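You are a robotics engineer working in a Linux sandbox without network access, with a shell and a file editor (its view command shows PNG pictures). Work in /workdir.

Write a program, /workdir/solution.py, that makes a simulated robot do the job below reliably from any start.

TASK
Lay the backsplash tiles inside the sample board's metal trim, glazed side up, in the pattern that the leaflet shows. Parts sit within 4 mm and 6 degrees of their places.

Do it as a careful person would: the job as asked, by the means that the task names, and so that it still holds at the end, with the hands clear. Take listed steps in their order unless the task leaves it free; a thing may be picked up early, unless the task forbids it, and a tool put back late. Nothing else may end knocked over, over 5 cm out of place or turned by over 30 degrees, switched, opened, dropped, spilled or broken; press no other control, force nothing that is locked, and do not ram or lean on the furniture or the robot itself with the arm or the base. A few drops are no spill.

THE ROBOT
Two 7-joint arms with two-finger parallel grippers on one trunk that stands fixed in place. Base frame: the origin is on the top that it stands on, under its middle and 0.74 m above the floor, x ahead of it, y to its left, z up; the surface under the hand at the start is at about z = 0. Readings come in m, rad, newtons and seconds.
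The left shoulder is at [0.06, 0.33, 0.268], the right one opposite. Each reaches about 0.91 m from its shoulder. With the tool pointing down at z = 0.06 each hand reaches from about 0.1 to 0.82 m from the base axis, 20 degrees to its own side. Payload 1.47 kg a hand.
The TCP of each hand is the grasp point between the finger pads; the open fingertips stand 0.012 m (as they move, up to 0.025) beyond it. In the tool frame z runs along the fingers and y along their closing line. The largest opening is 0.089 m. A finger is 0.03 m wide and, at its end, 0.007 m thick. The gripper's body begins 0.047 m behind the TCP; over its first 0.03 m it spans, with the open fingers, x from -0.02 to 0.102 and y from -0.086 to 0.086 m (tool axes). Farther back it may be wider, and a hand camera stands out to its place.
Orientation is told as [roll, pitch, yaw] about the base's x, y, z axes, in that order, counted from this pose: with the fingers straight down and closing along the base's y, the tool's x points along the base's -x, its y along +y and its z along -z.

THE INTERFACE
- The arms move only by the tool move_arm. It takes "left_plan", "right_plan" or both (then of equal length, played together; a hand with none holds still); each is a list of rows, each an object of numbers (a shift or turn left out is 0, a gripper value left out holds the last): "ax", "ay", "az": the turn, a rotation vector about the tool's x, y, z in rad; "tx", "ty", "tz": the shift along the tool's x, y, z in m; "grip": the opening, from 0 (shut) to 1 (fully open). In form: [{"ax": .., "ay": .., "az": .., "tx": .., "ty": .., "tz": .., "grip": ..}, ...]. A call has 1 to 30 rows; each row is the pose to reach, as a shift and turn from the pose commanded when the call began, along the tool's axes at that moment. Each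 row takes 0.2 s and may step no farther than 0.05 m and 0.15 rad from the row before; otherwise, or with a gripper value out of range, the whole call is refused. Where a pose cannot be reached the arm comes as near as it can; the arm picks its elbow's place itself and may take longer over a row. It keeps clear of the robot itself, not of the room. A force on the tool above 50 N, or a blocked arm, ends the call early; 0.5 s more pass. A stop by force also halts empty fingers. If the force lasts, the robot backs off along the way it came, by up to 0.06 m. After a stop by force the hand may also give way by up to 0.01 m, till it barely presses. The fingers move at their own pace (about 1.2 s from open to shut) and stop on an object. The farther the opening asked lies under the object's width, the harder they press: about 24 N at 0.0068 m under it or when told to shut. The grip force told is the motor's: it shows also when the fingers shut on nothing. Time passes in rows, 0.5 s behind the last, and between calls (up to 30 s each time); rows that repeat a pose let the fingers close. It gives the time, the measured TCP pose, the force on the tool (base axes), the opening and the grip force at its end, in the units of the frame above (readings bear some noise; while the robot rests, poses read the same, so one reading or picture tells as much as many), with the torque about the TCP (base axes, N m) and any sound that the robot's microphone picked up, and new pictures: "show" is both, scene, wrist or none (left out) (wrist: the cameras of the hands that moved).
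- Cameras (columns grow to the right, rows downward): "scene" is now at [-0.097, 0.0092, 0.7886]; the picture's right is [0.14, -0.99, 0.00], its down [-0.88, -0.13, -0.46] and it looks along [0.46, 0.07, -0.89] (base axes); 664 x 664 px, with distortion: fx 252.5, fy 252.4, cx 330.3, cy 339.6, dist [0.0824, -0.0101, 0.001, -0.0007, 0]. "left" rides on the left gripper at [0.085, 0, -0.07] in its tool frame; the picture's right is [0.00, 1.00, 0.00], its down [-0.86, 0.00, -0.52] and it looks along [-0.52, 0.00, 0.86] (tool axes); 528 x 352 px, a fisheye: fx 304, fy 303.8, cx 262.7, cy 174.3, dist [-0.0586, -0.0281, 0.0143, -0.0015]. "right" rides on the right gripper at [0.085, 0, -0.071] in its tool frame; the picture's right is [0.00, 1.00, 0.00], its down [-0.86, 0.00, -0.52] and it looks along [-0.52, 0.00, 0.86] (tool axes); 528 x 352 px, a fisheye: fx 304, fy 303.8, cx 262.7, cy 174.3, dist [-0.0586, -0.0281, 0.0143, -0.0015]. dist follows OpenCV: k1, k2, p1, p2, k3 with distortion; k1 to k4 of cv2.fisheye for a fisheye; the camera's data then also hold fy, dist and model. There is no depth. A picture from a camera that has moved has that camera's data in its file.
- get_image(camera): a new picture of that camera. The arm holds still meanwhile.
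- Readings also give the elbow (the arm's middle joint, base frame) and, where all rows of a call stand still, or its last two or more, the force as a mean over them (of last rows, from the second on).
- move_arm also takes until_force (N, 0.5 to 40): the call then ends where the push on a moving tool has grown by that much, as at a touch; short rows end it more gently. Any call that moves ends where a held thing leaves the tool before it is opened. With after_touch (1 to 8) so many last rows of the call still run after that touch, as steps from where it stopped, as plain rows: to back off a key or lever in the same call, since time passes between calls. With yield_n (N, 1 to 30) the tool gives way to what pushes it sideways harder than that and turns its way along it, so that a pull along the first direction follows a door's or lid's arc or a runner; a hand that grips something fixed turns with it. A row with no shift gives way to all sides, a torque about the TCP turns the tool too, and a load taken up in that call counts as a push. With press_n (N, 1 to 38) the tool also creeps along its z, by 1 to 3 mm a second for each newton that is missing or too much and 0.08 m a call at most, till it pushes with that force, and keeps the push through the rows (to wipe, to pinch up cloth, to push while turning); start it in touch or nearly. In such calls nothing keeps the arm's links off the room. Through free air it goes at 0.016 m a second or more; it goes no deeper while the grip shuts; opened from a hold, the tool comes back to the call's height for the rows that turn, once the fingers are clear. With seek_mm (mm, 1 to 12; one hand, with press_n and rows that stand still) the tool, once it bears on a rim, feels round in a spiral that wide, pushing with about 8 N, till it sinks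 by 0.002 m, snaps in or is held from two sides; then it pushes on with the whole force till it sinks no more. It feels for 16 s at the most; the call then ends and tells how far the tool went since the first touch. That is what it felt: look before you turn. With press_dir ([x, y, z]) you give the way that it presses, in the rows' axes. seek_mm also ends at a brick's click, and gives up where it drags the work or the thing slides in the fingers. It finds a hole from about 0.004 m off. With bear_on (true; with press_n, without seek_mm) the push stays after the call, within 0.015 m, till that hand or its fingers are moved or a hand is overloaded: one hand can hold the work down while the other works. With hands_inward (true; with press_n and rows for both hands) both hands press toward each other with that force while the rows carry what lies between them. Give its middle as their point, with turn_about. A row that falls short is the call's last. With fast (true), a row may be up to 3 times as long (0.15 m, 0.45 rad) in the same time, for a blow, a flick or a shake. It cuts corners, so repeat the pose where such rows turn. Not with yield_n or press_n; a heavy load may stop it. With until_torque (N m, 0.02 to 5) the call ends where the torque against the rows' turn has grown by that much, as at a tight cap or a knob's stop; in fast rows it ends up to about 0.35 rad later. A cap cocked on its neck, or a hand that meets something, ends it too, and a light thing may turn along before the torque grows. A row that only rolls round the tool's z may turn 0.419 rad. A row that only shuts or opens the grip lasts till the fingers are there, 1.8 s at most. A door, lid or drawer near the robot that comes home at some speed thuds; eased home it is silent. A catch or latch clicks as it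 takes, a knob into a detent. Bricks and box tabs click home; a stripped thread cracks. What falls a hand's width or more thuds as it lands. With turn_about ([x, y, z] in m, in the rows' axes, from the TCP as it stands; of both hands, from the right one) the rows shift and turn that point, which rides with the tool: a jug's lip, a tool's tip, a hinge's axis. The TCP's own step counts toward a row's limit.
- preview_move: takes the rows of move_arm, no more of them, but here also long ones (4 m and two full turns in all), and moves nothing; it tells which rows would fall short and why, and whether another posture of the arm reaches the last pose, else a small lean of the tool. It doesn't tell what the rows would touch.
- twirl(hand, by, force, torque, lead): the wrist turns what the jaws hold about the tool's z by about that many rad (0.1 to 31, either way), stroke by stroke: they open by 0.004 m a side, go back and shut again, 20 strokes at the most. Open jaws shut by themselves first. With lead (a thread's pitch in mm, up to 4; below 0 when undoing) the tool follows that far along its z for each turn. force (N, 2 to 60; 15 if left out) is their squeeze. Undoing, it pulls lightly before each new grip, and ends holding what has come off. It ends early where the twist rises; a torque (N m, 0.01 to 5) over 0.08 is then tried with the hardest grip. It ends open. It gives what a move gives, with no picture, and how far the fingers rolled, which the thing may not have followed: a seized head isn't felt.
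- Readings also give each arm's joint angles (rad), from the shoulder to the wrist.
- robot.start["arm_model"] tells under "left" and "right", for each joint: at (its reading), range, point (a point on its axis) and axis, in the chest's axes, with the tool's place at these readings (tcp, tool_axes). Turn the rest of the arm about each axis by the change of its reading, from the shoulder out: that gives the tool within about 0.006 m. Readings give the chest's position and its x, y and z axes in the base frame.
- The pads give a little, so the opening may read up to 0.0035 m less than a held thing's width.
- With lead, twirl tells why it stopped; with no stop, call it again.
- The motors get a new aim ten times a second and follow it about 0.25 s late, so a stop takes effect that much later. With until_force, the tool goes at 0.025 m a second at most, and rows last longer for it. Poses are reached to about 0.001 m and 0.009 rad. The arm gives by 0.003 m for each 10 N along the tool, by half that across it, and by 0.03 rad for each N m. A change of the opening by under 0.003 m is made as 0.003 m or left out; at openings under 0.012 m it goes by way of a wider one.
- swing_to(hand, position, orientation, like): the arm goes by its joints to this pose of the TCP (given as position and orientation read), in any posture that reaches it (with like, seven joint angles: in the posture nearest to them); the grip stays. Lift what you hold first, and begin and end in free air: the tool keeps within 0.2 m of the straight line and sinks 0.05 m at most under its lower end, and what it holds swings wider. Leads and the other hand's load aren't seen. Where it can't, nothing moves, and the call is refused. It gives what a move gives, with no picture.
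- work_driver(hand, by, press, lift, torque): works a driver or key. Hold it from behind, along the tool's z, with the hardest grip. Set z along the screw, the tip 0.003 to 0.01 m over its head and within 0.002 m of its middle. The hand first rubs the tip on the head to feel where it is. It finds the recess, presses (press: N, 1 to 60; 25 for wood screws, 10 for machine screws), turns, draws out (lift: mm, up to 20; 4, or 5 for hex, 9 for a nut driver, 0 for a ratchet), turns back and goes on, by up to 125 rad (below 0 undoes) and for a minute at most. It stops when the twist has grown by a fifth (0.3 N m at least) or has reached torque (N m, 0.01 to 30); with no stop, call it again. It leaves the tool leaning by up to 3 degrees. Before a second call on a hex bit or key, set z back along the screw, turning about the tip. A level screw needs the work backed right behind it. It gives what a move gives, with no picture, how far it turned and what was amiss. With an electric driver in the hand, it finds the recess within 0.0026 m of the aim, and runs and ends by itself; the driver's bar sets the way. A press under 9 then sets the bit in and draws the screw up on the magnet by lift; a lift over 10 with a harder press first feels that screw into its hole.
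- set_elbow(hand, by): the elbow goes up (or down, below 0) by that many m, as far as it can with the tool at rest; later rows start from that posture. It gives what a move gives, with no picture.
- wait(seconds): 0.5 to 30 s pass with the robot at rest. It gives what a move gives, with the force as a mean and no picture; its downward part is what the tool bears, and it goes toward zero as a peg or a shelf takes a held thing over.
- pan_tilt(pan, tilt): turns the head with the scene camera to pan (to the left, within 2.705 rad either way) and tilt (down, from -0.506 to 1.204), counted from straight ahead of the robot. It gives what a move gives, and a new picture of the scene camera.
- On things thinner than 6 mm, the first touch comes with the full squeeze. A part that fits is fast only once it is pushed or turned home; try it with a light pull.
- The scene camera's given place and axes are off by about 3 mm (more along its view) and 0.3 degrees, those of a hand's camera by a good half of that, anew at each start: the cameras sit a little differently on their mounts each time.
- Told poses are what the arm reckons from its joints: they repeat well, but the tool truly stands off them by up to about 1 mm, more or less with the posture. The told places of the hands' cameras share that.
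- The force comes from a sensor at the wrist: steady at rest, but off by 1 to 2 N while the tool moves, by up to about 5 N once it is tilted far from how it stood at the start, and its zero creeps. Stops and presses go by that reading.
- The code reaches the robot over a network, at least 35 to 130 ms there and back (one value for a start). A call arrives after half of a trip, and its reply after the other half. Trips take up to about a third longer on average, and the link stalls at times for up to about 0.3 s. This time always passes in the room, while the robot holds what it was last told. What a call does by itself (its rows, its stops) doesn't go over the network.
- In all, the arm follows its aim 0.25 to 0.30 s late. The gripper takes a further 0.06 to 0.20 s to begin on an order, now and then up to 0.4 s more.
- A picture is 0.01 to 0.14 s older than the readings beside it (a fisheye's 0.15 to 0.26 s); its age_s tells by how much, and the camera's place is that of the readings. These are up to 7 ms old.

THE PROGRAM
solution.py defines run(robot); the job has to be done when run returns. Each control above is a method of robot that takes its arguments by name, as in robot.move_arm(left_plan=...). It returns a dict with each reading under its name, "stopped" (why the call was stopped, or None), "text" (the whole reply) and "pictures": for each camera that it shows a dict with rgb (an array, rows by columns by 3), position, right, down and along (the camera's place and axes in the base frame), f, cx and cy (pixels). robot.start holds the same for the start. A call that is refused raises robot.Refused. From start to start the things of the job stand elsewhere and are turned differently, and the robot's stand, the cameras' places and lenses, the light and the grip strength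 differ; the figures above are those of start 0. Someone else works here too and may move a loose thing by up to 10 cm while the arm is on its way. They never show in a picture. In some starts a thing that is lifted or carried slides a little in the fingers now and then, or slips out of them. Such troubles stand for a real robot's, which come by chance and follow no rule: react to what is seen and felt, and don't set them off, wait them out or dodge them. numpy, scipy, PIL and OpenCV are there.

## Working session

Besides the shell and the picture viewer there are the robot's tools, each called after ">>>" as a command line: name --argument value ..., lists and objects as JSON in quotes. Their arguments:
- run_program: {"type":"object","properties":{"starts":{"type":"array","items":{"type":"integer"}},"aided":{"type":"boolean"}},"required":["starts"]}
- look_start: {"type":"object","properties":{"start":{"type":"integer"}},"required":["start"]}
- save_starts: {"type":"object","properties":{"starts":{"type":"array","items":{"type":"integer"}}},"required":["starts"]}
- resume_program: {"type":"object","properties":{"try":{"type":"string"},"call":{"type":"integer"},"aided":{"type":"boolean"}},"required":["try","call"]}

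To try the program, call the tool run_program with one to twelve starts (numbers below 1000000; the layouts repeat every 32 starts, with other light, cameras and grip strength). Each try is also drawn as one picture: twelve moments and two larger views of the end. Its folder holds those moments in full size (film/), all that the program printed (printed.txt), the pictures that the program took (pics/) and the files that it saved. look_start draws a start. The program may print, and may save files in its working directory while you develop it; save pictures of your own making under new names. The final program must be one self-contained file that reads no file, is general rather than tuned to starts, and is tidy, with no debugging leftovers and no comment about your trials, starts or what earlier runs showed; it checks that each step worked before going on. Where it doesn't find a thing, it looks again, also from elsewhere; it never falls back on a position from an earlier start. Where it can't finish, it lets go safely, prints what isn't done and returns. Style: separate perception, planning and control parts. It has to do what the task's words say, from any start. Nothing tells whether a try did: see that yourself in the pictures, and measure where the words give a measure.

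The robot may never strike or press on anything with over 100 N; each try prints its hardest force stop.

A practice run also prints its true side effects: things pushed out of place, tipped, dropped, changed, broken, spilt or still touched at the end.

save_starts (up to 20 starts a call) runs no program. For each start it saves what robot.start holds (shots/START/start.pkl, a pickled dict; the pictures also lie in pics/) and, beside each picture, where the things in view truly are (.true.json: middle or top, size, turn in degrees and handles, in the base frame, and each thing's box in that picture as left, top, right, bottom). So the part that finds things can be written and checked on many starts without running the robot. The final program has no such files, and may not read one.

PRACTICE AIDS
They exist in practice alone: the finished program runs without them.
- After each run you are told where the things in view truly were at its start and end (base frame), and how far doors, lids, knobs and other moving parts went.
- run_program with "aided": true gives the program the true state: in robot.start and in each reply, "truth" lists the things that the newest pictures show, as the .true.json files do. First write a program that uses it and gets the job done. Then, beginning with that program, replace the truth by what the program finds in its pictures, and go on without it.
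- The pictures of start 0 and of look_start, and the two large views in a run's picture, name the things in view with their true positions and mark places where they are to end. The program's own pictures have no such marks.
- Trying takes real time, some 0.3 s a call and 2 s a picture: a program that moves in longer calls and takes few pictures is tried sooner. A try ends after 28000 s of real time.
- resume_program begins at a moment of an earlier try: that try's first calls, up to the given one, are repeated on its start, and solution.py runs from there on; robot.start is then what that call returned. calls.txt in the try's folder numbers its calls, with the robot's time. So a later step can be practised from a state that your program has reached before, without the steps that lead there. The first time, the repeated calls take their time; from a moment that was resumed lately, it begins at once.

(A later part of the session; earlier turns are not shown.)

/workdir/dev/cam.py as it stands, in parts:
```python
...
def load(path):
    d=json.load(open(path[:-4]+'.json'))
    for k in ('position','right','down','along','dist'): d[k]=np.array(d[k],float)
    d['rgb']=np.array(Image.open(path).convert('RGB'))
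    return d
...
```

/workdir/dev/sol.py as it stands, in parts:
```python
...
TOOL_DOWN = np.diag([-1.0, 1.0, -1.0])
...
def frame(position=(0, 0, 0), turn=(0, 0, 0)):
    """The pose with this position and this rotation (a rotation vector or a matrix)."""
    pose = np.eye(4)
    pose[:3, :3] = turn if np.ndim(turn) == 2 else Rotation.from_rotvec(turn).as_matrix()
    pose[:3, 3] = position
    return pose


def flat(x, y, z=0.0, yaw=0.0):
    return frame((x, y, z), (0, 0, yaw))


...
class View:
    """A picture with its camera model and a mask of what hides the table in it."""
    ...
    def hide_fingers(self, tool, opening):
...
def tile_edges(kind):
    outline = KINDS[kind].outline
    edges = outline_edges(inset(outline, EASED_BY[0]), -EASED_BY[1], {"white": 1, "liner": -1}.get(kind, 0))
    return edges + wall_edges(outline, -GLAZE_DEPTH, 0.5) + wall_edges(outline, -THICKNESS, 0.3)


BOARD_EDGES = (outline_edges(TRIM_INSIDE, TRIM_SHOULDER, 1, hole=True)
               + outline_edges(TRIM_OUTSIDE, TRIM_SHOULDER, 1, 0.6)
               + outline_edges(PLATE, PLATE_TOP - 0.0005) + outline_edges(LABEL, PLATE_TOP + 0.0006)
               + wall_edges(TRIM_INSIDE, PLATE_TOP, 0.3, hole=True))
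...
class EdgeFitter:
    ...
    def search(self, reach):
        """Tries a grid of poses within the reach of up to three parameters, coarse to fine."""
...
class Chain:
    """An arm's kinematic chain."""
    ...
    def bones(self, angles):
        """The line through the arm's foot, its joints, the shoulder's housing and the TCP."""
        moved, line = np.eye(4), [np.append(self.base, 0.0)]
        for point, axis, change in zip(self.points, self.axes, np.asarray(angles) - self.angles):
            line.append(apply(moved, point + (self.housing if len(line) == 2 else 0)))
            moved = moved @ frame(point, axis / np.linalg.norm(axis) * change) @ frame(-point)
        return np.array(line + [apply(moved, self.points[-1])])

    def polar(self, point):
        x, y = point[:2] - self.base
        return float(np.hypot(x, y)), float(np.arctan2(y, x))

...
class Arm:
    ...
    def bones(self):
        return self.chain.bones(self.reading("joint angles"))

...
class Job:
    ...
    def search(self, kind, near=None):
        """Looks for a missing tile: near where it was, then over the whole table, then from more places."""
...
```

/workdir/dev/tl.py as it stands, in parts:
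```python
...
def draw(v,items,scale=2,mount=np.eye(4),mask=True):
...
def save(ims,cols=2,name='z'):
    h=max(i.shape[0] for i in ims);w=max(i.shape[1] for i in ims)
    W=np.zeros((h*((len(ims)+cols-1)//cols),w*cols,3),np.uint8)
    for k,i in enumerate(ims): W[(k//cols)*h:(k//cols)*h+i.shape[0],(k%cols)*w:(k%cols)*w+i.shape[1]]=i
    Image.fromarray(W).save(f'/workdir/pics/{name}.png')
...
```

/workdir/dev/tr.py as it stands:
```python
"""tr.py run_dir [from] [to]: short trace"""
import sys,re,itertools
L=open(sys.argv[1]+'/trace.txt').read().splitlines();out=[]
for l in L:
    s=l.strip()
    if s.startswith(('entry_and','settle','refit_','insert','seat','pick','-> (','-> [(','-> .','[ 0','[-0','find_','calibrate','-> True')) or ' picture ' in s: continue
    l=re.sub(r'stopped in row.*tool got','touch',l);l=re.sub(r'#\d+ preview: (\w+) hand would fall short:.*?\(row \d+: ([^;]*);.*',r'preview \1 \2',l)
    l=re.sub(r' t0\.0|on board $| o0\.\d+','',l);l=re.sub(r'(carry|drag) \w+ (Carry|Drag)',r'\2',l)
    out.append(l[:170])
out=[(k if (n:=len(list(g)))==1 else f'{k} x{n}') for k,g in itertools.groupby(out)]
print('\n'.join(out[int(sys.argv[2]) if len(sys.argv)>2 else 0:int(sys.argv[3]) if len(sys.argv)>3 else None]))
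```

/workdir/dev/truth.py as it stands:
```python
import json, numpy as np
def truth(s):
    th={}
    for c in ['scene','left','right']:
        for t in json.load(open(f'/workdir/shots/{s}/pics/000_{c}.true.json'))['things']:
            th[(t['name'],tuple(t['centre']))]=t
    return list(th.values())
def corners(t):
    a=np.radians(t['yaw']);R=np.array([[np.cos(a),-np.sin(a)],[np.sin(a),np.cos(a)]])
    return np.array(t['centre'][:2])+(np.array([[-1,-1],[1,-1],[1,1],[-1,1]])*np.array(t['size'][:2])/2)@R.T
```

```bash
cd /workdir; grep -n "" keep/r11/2/trace.txt | sed -n '/fill 10/,/set_aside/p' | cut -c1-170 | sed 's/stopped in row.*tool got//' | sed -n '12,52p'; ls keep/r11/2/pics | sed -n '100,125p' | grep png | tr '\n' ' '; sed -n '290,296p' keep/r11/2/calls.txt | cut -c1-200; python3 - <<'E'
import pickle
d=pickle.load(open('/workdir/keep/r11/2/start.pkl','rb'));print(d['arm_model']['left']['range'])
E
```

```text
309:  update green (165.6 541.4 12.0 | -26.56 t0.0) -> green(165.3 537.8 12.0 | -26.26 t0.0)q0.72 on board 
310: carry left Carry left green(165.3 537.8 12.0 | -26.26 t0.0)q0.83 hold(0.0 -16.0 18.6 | 90.00 t0.0) o0.063 c0.00 to(346.8 -17.7 32.0 | 86.18 t0.0) slot 10
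311:  pick left green(165.3 537.8 12.0 | -26.26 t0.0)q0.83 [(0.0 -16.0 18.6 | 90.00 t0.0), 0.063, 0.0]
312:   #282 picture left t 396.4
313:   update green (165.3 537.8 12.0 | -26.26 t0.0) -> green(165.6 538.3 12.0 | -26.54 t0.0)q0.68 on board 
314:   settle 1 [ 0.9 -0.2  0.4][0.1 0.1 0.2] -> [ 0.4  0.3 -0.1][ 0.1  0.2 -0.2]
315:  -> (16.0 -0.0 18.6 | 90.00 t0.0)
316:  insert left green(165.6 538.3 12.0 | -26.54 t0.0)q0.83 (16.0 -0.0 18.6 | 90.00 t0.0) 10
317:   #289 picture left t 411.9
318:   refit_held . green (347.2 -17.3 58.2 | 86.33 t0.0) -> (346.9 -17.2 58.2 | 86.04 t0.0)
319:   refit_board  -> (330.3 108.1 0.0 | -93.75 t0.0)
320:   entry_and_seat . 10 -> [[0.0007 0.0001], [0.0005 0.0001]]
321:   settle 4 [-0.   0.7 -0. ][-0.1 -0.   0.2] -> [-0.4 -0.3  0.1][-0.1 -0.   0.2]
322:   #295 stop: stopped in row 5 (left hand): the force on the tool changed by as much as was asked; the commanded pose now lies on the row's line, as far along as the 
323:   #297 picture left t 419.8
324:   refit_held . green (347.6 -18.7 52.8 | 86.50 t0.1) -> (347.4 -18.8 52.8 | 86.45 t0.1)
325:   refit_board  -> (330.9 108.5 0.0 | -93.74 t0.0)
326:   entry_and_seat . 10 -> [[0.0007 0.0001], [0.0005 0.0001]]
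327:   settle 0 [-0.3  0.3 -0. ][ 0.   0.  -0.2] -> [-0.3  0.3 -0. ][ 0.   0.  -0.2]
328:   #299 stop: stopped in row 5 (left hand): the force on the tool changed by as much as was asked; the commanded pose now lies on the row's line, as far along as the 
329:   #301 picture left t 424.3
330:   refit_held . green (348.1 -18.7 53.3 | 85.94 t0.0) -> (348.2 -18.9 53.3 | 85.99 t0.0)
331:   refit_board  -> (331.5 108.1 0.0 | -93.70 t0.0)
332:   entry_and_seat . 10 -> [[0.0007 0.0001], [0.0005 0.0001]]
333:   settle 0 [ 0.3 -0.3  0.4][-0.1  0.  -0.2] -> [ 0.3 -0.3  0.4][-0.1  0.  -0.2]
334:   #303 stop: stopped in row 5 (left hand): the force on the tool changed by as much as was asked; the commanded pose now lies on the row's line, as far along as the 
335:   #305 picture left t 428.6
336:   refit_held . green (350.5 -18.9 53.0 | 86.45 t0.1) -> (350.3 -19.0 53.0 | 86.45 t0.1)
337:   refit_board  -> (331.7 108.3 0.0 | -93.68 t0.0)
338:   entry_and_seat . 10 -> [[0.0007 0.0001], [0.0005 0.0001]]
339:   settle 5 [ 0.8 -0.1 -0.1][0.1 0.  0.5] -> [-0.4  0.   0.4][ 0.1 -0.  -0.1]
340:   #312 stop: stopped in row 5 (left hand): the force on the tool changed by as much as was asked; the commanded pose now lies on the row's line, as far along as the 
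341:   #314 picture left t 437.3
342:   refit_held . green (347.9 -18.8 52.9 | 86.39 t0.2) -> (347.9 -18.5 52.9 | 86.34 t0.2)
343:   refit_board  -> (331.8 108.3 0.0 | -93.71 t0.0)
344:   entry_and_seat . 10 -> [[0.0007 0.0001], [0.0005 0.0001]]
345:   settle 0 [ 0.2 -0.2  0.1][ 0.1 -0.  -0. ] -> [ 0.2 -0.2  0.1][ 0.1 -0.  -0. ]
346:   #316 stop: stopped in row 5 (left hand): the force on the tool changed by as much as was asked; the commanded pose now lies on the row's line, as far along as the 
347:   #318 picture left t 441.5
348:   refit_held . green (349.2 -20.2 53.4 | 86.34 t0.4) -> (348.9 -20.4 53.4 | 86.43 t0.4)
349:   refit_board  -> (331.9 108.1 0.0 | -93.67 t0.0)
230_left.png 236_left.png 240_right.png 246_right.png 249_right.png 259_right.png 262_right.png 267_right.png 275_right.png 280_right.png 283_right.png 289_right.png 295_right.png 290 413.4 s move_arm
291 414.2 s move_arm
292 415.1 s move_arm
293 415.9 s move_arm
294 416.8 s move_arm
295 418.6 s move_arm
296 419.8 s move_arm
[[-3.05433, 3.05433], [-2.02458, 2.05949], [-3.05433, 3.05433], [-0.05236, 3.15905], [-3.05433, 3.05433], [-1.65806, 3.10669], [-3.05433, 3.05433]]
```

```bash
cd /workdir; ls keep/r11/2/pics | grep png | tr '\n' ' ' | cut -c1-3000; echo; grep -c picture keep/r11/2/trace.txt; ls keep/r11/2/pics | grep -c png; cat dev/cam.py | head -20; cat keep/r11/2/pics/295_right.json
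```

```text
000_left.png 000_right.png 000_scene.png 006_scene.png 007_left.png 008_right.png 010_left.png 013_left.png 015_left.png 020_right.png 022_right.png 025_right.png 028_scene.png 029_scene.png 030_scene.png 031_left.png 032_right.png 036_right.png 045_right.png 049_right.png 054_right.png 060_left.png 067_left.png 070_left.png 075_left.png 078_left.png 085_left.png 088_left.png 093_left.png 102_left.png 111_left.png 121_left.png 124_left.png 130_left.png 140_left.png 150_left.png 153_left.png 159_left.png 166_left.png 169_left.png 177_left.png 181_left.png 186_left.png 196_left.png 206_left.png 209_left.png 212_left.png 215_left.png 222_left.png 230_left.png 236_left.png 240_right.png 246_right.png 249_right.png 259_right.png 262_right.png 267_right.png 275_right.png 280_right.png 283_right.png 289_right.png 295_right.png 305_right.png 310_left.png 318_left.png 321_left.png 329_left.png 337_left.png 341_left.png 345_left.png 355_left.png 359_left.png 371_left.png 374_left.png 377_left.png 380_left.png 383_left.png 386_left.png 389_left.png 392_left.png 395_left.png 398_scene.png 399_left.png 400_right.png 403_left.png 409_left.png 416_left.png 420_left.png 429_left.png 439_left.png 446_left.png 450_left.png 458_right.png 463_left.png 466_left.png 469_left.png 472_left.png 475_left.png 478_left.png 481_left.png 483_scene.png 484_left.png 485_right.png 488_right.png 491_right.png 494_right.png 498_left.png 501_left.png 503_scene.png 504_left.png 505_right.png 512_left.png 515_left.png 517_scene.png 518_left.png 519_right.png 522_left.png 529_left.png 536_left.png 544_left.png 552_left.png 560_left.png 568_left.png 575_left.png 584_left.png 592_left.png 600_left.png 

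124
127
import numpy as np, json, cv2
from PIL import Image
def load(path):
    d=json.load(open(path[:-4]+'.json'))
    for k in ('position','right','down','along','dist'): d[k]=np.array(d[k],float)
    d['rgb']=np.array(Image.open(path).convert('RGB'))
    return d
def project(c,P):
    P=np.asarray(P,float)-c['position']
    x=P@c['right'];y=P@c['down'];z=P@c['along']
    k=c['dist']
    if c['model']=='fisheye':
        r=np.hypot(x,y)+1e-12; th=np.arctan2(r,z); t2=th*th
        td=th*(1+t2*(k[0]+t2*(k[1]+t2*(k[2]+t2*k[3]))))
        u=x/r*td;v=y/r*td
    else:
        x=x/z;y=y/z;r2=x*x+y*y
        g=1+r2*(k[0]+r2*(k[1]+r2*k[4]))
        u=x*g+2*k[2]*x*y+k[3]*(r2+2*x*x); v=y*g+k[2]*(r2+2*y*y)+2*k[3]*x*y
    return np.stack([c['f']*u+c['cx'],c['fy']*v+c['cy']],-1)
{"position": [0.3665, -0.0186, 0.1268], "right": [-0.0666, -0.9977, 0.0026], "down": [-0.8541, 0.0584, 0.5168], "along": [-0.5157, 0.0322, -0.8561], "f": 304.0, "cx": 262.7, "cy": 174.3, "fy": 303.8, "dist": [-0.0586, -0.0281, 0.0143, -0.0015], "model": "fisheye", "age_s": 0.233}
```

```bash
cd /workdir; cat > dev/rp.py <<'E'
from tl import *
import re
def pictures(d):
    """{call number: (camera, file, readings, truth)}"""
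    L=json.load(open(d+'/log.json'));fs=sorted(f for f in glob.glob(d+'/pics/*.png') if '/000_' not in f)
    rd=dict(pickle.load(open(d+'/start.pkl','rb')));out={};k=0
    for i,c in enumerate(L,1):
        r=c.get('reply',{})
        if 'left_position' in r or 'right_position' in r: rd={**rd,**r}
        if c['name'] in('get_image','pan_tilt') and 'reply' in c:
            out[i]=(c['args'].get('camera','scene'),fs[k],rd,r.get('truth'));k+=1
    return out
def mounts(d):
    M={};side=None
    for l in open(d+'/trace.txt'):
        if l.startswith('calibrate '): side=l.split()[1]
        m=re.search(r'calibrate_hand.*mount \[(.*?)\]\[(.*?)\]',l)
        if m: M[side]=frame(np.array(m[1].split(),float)/1000,np.radians(np.array(m[2].split(),float)))
    return M
def tool_of(rd,s): return frame(rd[s+'_position'],Rotation.from_euler('xyz',rd[s+'_orientation']).as_matrix()@TOOL_DOWN)
def view_of(d,n,P=None):
    cam,f,rd,tr=(P or pictures(d))[n];v=View(load(f),mounts(d).get(cam,np.eye(4)))
    if cam!='scene': v.tool=tool_of(rd,cam);v.hide_fingers(v.tool,rd[cam+'_grip_width'])
    v.truth=tr;return v
E
cd dev; python3 - <<'E'
from rp import *
d='/workdir/keep/r11/2';P=pictures(d)
v=view_of(d,297,P);B=flat(.3309,.1085,0,np.radians(-93.74))
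save([draw(v,[(BOARD_EDGES,B),(tile_edges('green'),flat(.3474,-.0188,.0528,np.radians(86.45)))],2),cv2.resize(v.rgb.astype(np.uint8),None,fx=2,fy=2,interpolation=cv2.INTER_CUBIC)],1)
E
```

```text
(no output)
```

View /workdir/pics/z.png

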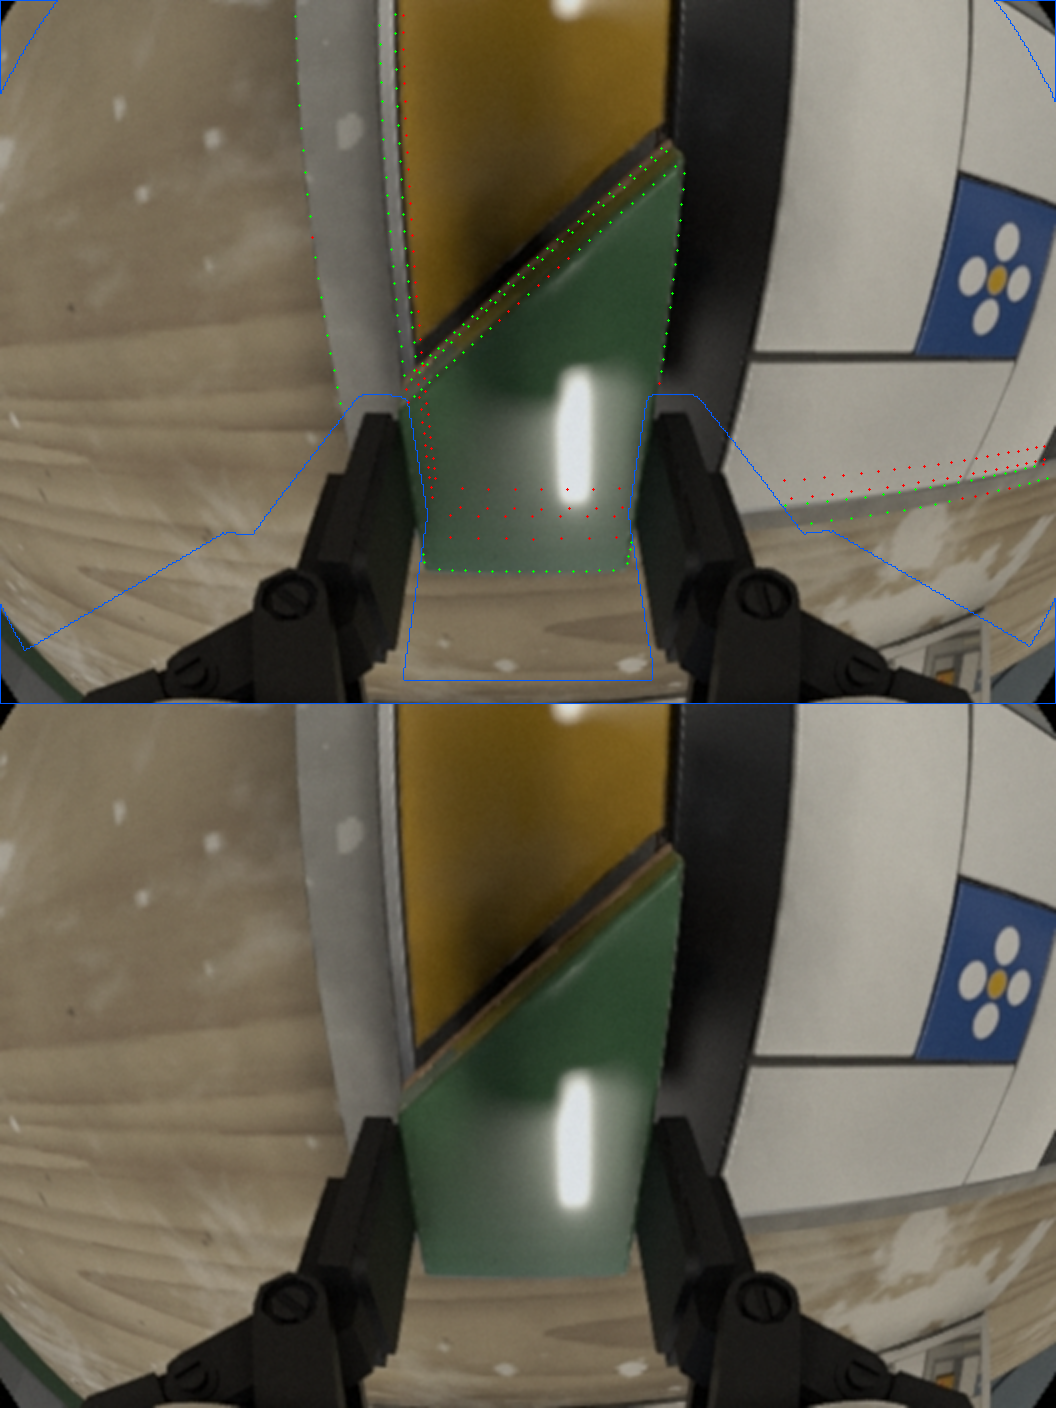

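```bash
cd /workdir/dev; cat > sw.py <<'E'
from rp import *
import sys
d=sys.argv[1];side=sys.argv[2];L=json.load(open(d+'/log.json'));st=pickle.load(open(d+'/start.pkl','rb'));C=Chain(st['arm_model'][side],st['chest position'])
last=None
for i,c in enumerate(L,1):
    r=c.get('reply',{})
    if side+'_joint angles' in r and int(sys.argv[3])<=i<=int(sys.argv[4]):
        q=np.array(r[side+'_joint angles'])
        if last is not None and np.abs(q-last).max()<0.08: continue
        last=q;b=C.bones(q);S=np.append(C.base,0.268);W=b[6];E=np.array(r[side+'_elbow'])
        ax=(W-S)/np.linalg.norm(W-S);up=np.array([0,0,1])-ax*ax[2];up/=np.linalg.norm(up);e=E-S
        p=np.array(r[side+'_position'])
        print(i,c['name'][:5],len(c['args'].get(side+'_plan',[])),'p',p,'r%.2f b%.2f'%C.polar(p),'swivel %.2f'%np.arctan2(np.cross(up,e)@ax,up@e),q)
E
python3 sw.py ../keep/r11/2 left 0 270; python3 sw.py ../keep/r11/2 right 0 270
```

```text
1 move_ 2 p [0.52 0.31 0.3 ] r0.46 b-0.04 swivel 1.31 [ 1.32  1.04 -1.97  1.82  0.95  1.78  2.46]
2 swing 0 p [0.31 0.5  0.33] r0.30 b0.60 swivel -0.01 [-0.58 -0.61 -0.01  2.29 -0.01  1.46  0.  ]
8 move_ 12 p [0.32 0.11 0.2 ] r0.34 b-0.69 swivel 0.68 [-0.38 -0.71  0.94  2.48  0.6   1.2   1.09]
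10 move_ 13 p [0.32 0.11 0.11] r0.34 b-0.69 swivel 0.27 [-0.12 -0.34  0.84  2.65  0.37  0.76 -0.28]
12 move_ 13 p [0.32 0.11 0.2 ] r0.34 b-0.69 swivel 0.23 [ 0.22 -0.45  0.44  2.52  0.21  1.04 -1.78]
14 move_ 23 p [0.31 0.5  0.33] r0.30 b0.60 swivel 0.19 [-0.87 -0.62  0.19  2.29  0.11  1.47 -0.13]
47 move_ 21 p [0.46 0.45 0.07] r0.41 b0.30 swivel -0.19 [-1.41  0.22  1.09  2.44 -0.34  0.63  2.87]
49 move_ 9 p [0.46 0.45 0.03] r0.41 b0.29 swivel -0.23 [-1.16  0.31  0.82  2.44 -0.46  0.54  2.96]
52 move_ 27 p [0.38 0.23 0.08] r0.33 b-0.30 swivel 0.20 [-0.55 -0.26  0.89  2.7   0.35  0.63 -0.02]
55 move_ 5 p [0.38 0.23 0.06] r0.33 b-0.30 swivel 0.12 [-0.61 -0.15  0.95  2.72  0.25  0.53  0.05]
59 move_ 5 p [0.38 0.23 0.13] r0.34 b-0.30 swivel 0.32 [-0.51 -0.42  0.82  2.65  0.41  0.83 -0.09]
62 move_ 12 p [0.48 0.57 0.07] r0.48 b0.53 swivel -0.15 [-1.01  0.32  0.49  2.19 -0.24  0.69  0.16]
64 move_ 8 p [0.48 0.57 0.03] r0.48 b0.52 swivel -0.17 [-0.96  0.41  0.44  2.18 -0.3   0.61  0.21]
67 move_ 18 p [0.34 0.2  0.08] r0.31 b-0.45 swivel 0.31 [-0.35 -0.4   0.88  2.79  0.51  0.67  0.01]
70 move_ 5 p [0.34 0.19 0.06] r0.31 b-0.46 swivel 0.24 [-0.41 -0.29  0.95  2.79  0.45  0.57  0.07]
74 move_ 5 p [0.34 0.2  0.12] r0.31 b-0.45 swivel 0.42 [-0.33 -0.55  0.8   2.73  0.51  0.88  0.  ]
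77 move_ 12 p [0.33 0.19 0.09] r0.31 b-0.46 swivel 0.55 [-0.58 -0.6   1.11  2.75  0.75  0.84  1.01]
78 move_ 13 p [0.34 0.19 0.06] r0.31 b-0.46 swivel 0.44 [-0.67 -0.46  1.26  2.77  0.76  0.66  1.02]
80 move_ 4 p [0.34 0.2  0.09] r0.31 b-0.45 swivel 0.54 [-0.56 -0.59  1.1   2.76  0.74  0.82  1.01]
82 move_ 15 p [0.34 0.19 0.14] r0.31 b-0.45 swivel 0.39 [-0.24 -0.55  0.7   2.71  0.44  0.92 -0.34]
85 move_ 15 p [0.34 0.2  0.09] r0.31 b-0.45 swivel 0.55 [-0.57 -0.6   1.09  2.74  0.73  0.85  1.02]
86 move_ 13 p [0.34 0.2  0.06] r0.31 b-0.45 swivel 0.43 [-0.68 -0.45  1.26  2.77  0.74  0.66  1.04]
87 move_ 4 p [0.34 0.2  0.09] r0.31 b-0.45 swivel 0.54 [-0.57 -0.59  1.1   2.75  0.73  0.83  1.03]
89 move_ 15 p [0.34 0.2  0.14] r0.31 b-0.45 swivel 0.38 [-0.23 -0.55  0.69  2.71  0.43  0.91 -0.34]
92 move_ 15 p [0.34 0.2  0.09] r0.31 b-0.45 swivel 0.53 [-0.57 -0.58  1.09  2.75  0.72  0.84  1.02]
93 move_ 12 p [0.34 0.2  0.06] r0.31 b-0.45 swivel 0.42 [-0.67 -0.44  1.24  2.78  0.73  0.65  1.04]
95 move_ 4 p [0.34 0.2  0.09] r0.31 b-0.45 swivel 0.52 [-0.55 -0.58  1.09  2.76  0.73  0.81  1.04]
97 move_ 15 p [0.34 0.2  0.14] r0.31 b-0.45 swivel 0.37 [-0.23 -0.54  0.69  2.71  0.41  0.92 -0.33]
100 move_ 9 p [0.48 0.35 0.07] r0.42 b0.06 swivel -0.08 [-0.62  0.15  0.55  2.41 -0.13  0.6  -0.09]
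102 move_ 8 p [0.49 0.36 0.03] r0.43 b0.06 swivel -0.12 [-0.57  0.27  0.49  2.4  -0.26  0.53  0.01]
105 move_ 12 p [0.36 0.16 0.08] r0.35 b-0.53 swivel 0.16 [-0.33 -0.21  0.89  2.68  0.29  0.61  0.24]
107 move_ 3 p [0.36 0.15 0.07] r0.35 b-0.53 swivel 0.11 [-0.37 -0.14  0.93  2.67  0.2   0.56  0.33]
123 move_ 5 p [0.36 0.16 0.13] r0.35 b-0.52 swivel 0.27 [-0.27 -0.35  0.8   2.62  0.35  0.8   0.18]
126 move_ 9 p [0.33 0.38 0.07] r0.27 b0.17 swivel 0.11 [-0.42 -0.38  0.3   2.94  0.21  0.58 -0.66]
128 move_ 9 p [0.33 0.38 0.03] r0.27 b0.17 swivel 0.07 [-0.44 -0.22  0.32  2.95  0.18  0.4  -0.64]
129 move_ 2 p [0.32 0.38 0.07] r0.27 b0.17 swivel 0.11 [-0.41 -0.39  0.3   2.94  0.19  0.58 -0.64]
131 move_ 18 p [ 0.43 -0.12  0.07] r0.58 b-0.89 swivel -0.37 [ 0.36  0.66  0.63  1.74 -0.48  0.9   1.15]
134 move_ 1 p [ 0.42 -0.12  0.03] r0.58 b-0.89 swivel -0.40 [ 0.37  0.75  0.62  1.72 -0.54  0.85  1.18]
137 move_ 16 p [0.28 0.14 0.08] r0.30 b-0.72 swivel 0.21 [ 0.16 -0.36  0.62  2.84  0.35  0.63  1.97]
140 move_ 5 p [0.28 0.13 0.06] r0.30 b-0.72 swivel 0.17 [ 0.14 -0.27  0.66  2.85  0.32  0.53  2.  ]
148 move_ 5 p [0.28 0.14 0.12] r0.29 b-0.72 swivel 0.30 [ 0.19 -0.53  0.56  2.79  0.36  0.85  1.94]
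151 move_ 21 p [0.53 0.05 0.07] r0.54 b-0.54 swivel -0.21 [ 0.12  0.5   0.46  1.92 -0.3   0.79 -0.17]
156 move_ 11 p [0.33 0.11 0.08] r0.35 b-0.69 swivel 0.10 [ 0.02 -0.15  0.69  2.66  0.17  0.6  -1.07]
158 move_ 3 p [0.33 0.1  0.07] r0.36 b-0.69 swivel 0.05 [-0.01 -0.07  0.72  2.64  0.06  0.57 -0.99]
174 move_ 5 p [0.33 0.11 0.13] r0.35 b-0.69 swivel 0.20 [ 0.01 -0.3   0.69  2.6   0.24  0.81 -1.14]
177 move_ 13 p [0.31 0.38 0.07] r0.26 b0.20 swivel 0.15 [-0.5  -0.43  0.37  2.96  0.28  0.59 -0.73]
180 move_ 7 p [0.32 0.38 0.2 ] r0.27 b0.17 swivel 0.38 [-0.63 -0.77  0.41  2.71  0.3   1.17 -0.28]
183 move_ 7 p [0.36 0.42 0.07] r0.32 b0.28 swivel 0.07 [-0.63 -0.2   0.37  2.78  0.13  0.56 -0.72]
185 move_ 8 p [0.37 0.42 0.03] r0.32 b0.29 swivel 0.02 [-0.66 -0.05  0.38  2.79  0.04  0.4  -0.66]
189 move_ 15 p [0.38 0.09 0.08] r0.40 b-0.64 swivel -0.03 [-0.12  0.04  0.76  2.5  -0.05  0.62 -0.96]
192 move_ 1 p [0.38 0.09 0.07] r0.40 b-0.65 swivel -0.07 [-0.1   0.1   0.74  2.48 -0.13  0.59 -0.88]
202 move_ 5 p [0.38 0.09 0.13] r0.40 b-0.64 swivel 0.07 [-0.11 -0.1   0.75  2.45  0.1   0.77 -1.07]
204 move_ 18 p [0.31 0.5  0.33] r0.30 b0.60 swivel 0.23 [-0.93 -0.63  0.23  2.29  0.14  1.47 -0.15]
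1 move_ 0 p [ 0.38 -0.09  0.31] r0.40 b0.65 swivel 0.04 [ 0.78 -0.26 -0.12  2.07 -0.03  1.33 -2.47]
4 swing 0 p [ 0.31 -0.5   0.33] r0.30 b-0.60 swivel 0.02 [-0.57 -0.61 -0.02  2.29 -0.01  1.46  0.01]
15 move_ 25 p [0.33 0.11 0.2 ] r0.52 b1.02 swivel 0.11 [ 0.52  0.2   0.53  1.91 -0.12  1.06 -1.51]
17 move_ 13 p [0.33 0.11 0.11] r0.51 b1.02 swivel 0.10 [ 0.71  0.31  0.33  2.02 -0.13  0.83  0.09]
19 move_ 13 p [0.33 0.11 0.2 ] r0.52 b1.01 swivel 0.04 [ 0.84  0.18  0.18  1.9  -0.04  1.06  1.63]
21 move_ 17 p [ 0.31 -0.5   0.33] r0.30 b-0.60 swivel 0.75 [ 0.34 -0.81 -0.62  2.27 -0.43  1.58  0.47]
28 move_ 13 p [ 0.24 -0.19  0.07] r0.23 b0.65 swivel 0.22 [ 0.91 -0.61 -0.37  3.07 -0.33  0.68  0.36]
30 move_ 9 p [ 0.24 -0.19  0.03] r0.23 b0.65 swivel 0.14 [ 0.92 -0.38 -0.39  3.09 -0.35  0.43  0.36]
34 move_ 3 p [ 0.24 -0.19  0.04] r0.23 b0.65 swivel 0.19 [ 0.93 -0.48 -0.41  3.09 -0.37  0.53  0.38]
35 move_ 19 p [0.3  0.24 0.08] r0.61 b1.17 swivel -0.12 [ 1.33  0.65 -0.19  1.58  0.15  0.92  1.15]
43 move_ 5 p [0.3  0.24 0.12] r0.61 b1.18 swivel -0.11 [ 1.33  0.58 -0.19  1.55  0.12  1.02  1.17]
45 move_ 21 p [ 0.31 -0.5   0.33] r0.30 b-0.59 swivel 1.03 [ 0.6  -0.95 -0.7   2.24 -0.57  1.7   0.66]
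206 move_ 22 p [ 0.27 -0.36  0.07] r0.21 b-0.14 swivel 1.57 [ 0.87 -1.63 -1.31  3.01 -1.32  1.66 -1.22]
208 move_ 9 p [ 0.27 -0.36  0.03] r0.21 b-0.13 swivel 1.56 [ 0.85 -1.57 -1.51  3.04 -1.52  1.58 -1.22]
211 move_ 19 p [0.32 0.06 0.08] r0.47 b0.99 swivel 1.35 [ 2.84 -1.32 -1.54  2.13 -1.33  1.46 -1.26]
223 move_ 5 p [0.31 0.06 0.13] r0.46 b0.99 swivel 1.35 [ 2.82 -1.27 -1.44  2.12 -1.25  1.52 -1.27]
226 move_ 14 p [ 0.44 -0.35  0.07] r0.38 b-0.05 swivel 1.48 [ 1.58 -1.45 -1.46  2.44 -1.41  1.55 -1.27]
228 move_ 8 p [ 0.44 -0.35  0.03] r0.38 b-0.05 swivel 1.48 [ 1.58 -1.48 -1.56  2.44 -1.5   1.51 -1.26]
231 move_ 17 p [0.32 0.02 0.08] r0.44 b0.93 swivel 1.41 [ 2.71 -1.37 -1.49  2.22 -1.36  1.51 -1.29]
243 move_ 5 p [0.33 0.02 0.13] r0.44 b0.92 swivel 1.42 [ 2.69 -1.33 -1.39  2.19 -1.27  1.57 -1.31]
246 move_ 23 p [ 0.55 -0.23  0.07] r0.50 b0.19 swivel 1.24 [ 2.16 -1.24 -1.64  2.   -1.29  1.38  0.51]
251 move_ 16 p [ 0.28 -0.01  0.08] r0.39 b0.96 swivel 1.07 [ 2.54 -1.05 -1.51  2.44 -1.18  1.21  1.84]
266 move_ 5 p [ 0.28 -0.01  0.13] r0.38 b0.97 swivel 1.08 [ 2.5  -1.03 -1.37  2.41 -1.05  1.3   1.83]
268 move_ 15 p [ 0.31 -0.5   0.33] r0.30 b-0.59 swivel 2.01 [ 1.32 -1.53 -0.65  2.15 -0.92  2.27  1.19]
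```

```bash
cd /workdir; head -c 700 shots/2/pics/000_left.true.json; echo
```

```text
{"time_s": 0.0, "things": [{"name": "tile sample board", "centre": [0.324, 0.109, 0.015], "size": [0.35, 0.21, 0.029], "yaw": -94.0, "tilt": 0, "foot_top_z": [0.0, 0.029], "box": [-41, -137, 245, 92]}, {"name": "angled tile", "centre": [0.254, -0.185, 0.006], "size": [0.049, 0.098, 0.012], "yaw": -61.0, "tilt": 0, "foot_top_z": [0.0, 0.012]}, {"name": "angled tile", "centre": [0.472, 0.446, 0.006], "size": [0.049, 0.098, 0.012], "yaw": -103.0, "tilt": 0, "foot_top_z": [0.0, 0.012], "box": [340, 3, 423, 93]}, {"name": "liner tile", "centre": [0.441, -0.348, 0.006], "size": [0.024, 0.149, 0.012], "yaw": 33.0, "tilt": 0, "foot_top_z": [0.0, 0.012]}, {"name": "mini subway tile", "centre": [0.325
```

```bash
cd /workdir/dev; grep -n -A3 -B1 "picture" ../keep/r11/0/trace.txt | grep -A2 -B1 -e '#2[0-9][0-9] ' | grep -e picture -e 'on board (' | cut -c1-170 | head -30; python3 - <<'E'
from rp import *
d='/workdir/keep/r11/0';P=pictures(d)
ims=[]
for n in (240,288):
    n=min(P,key=lambda k:abs(k-n));v=view_of(d,n,P);print(n,v.origin)
    ims.append(cv2.resize(v.rgb.astype(np.uint8)[:260,60:480],None,fx=3,fy=3,interpolation=cv2.INTER_CUBIC))
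save(ims,1)
E
```

```text
217:   #204 picture left t 295.8
224:   #213 picture left t 303.9
229:   #219 picture left t 309.4
231-   update white (249.9 -8.9 32.0 | 88.38 t0.0) -> white(250.0 -8.8 32.0 | 88.29 t0.0)q0.75 on board (25.5 50.5 32.0 | -90.06 t0.0)
235:   #223 picture right t 322.6
240:   #228 picture right t 331.1
247:   #232 picture right t 335.0
252:   #236 picture right t 338.8
254-   update white (225.3 68.5 32.0 | -1.60 t0.0) -> white(225.2 68.5 32.0 | -1.58 t0.0)q0.94 on board (50.3 -24.6 32.0 | -179.94 t0.0)
258:   #240 picture left t 347.1
263:      #243 picture left t 350.5
269:   #246 picture left t 354.4
275:   #251 picture left t 364.6
282:   #260 picture left t 372.5
287:   #269 picture left t 380.4
289-   update liner (188.5 43.9 32.0 | -1.73 t0.0) -> liner(188.0 44.2 32.0 | -1.78 t0.0)q0.67 on board (88.4 -0.4 32.0 | 179.85 t0.0)
293:   #272 picture left t 384.8
298:   #277 picture left t 395.6
305:   #281 picture left t 399.5
310:   #288 picture left t 406.5
312-   update yellow (151.2 71.2 32.0 | 178.00 t0.0) -> yellow(151.7 71.1 32.0 | 178.15 t0.0)q0.86 on board (125.0 -26.5 32.0 | -0.11 t0.0)
316:   #292 picture left t 411.5
322:   #299 picture left t 427.3
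240 [0.5  0.5  0.14]
288 [0.15 0.   0.2 ]
```

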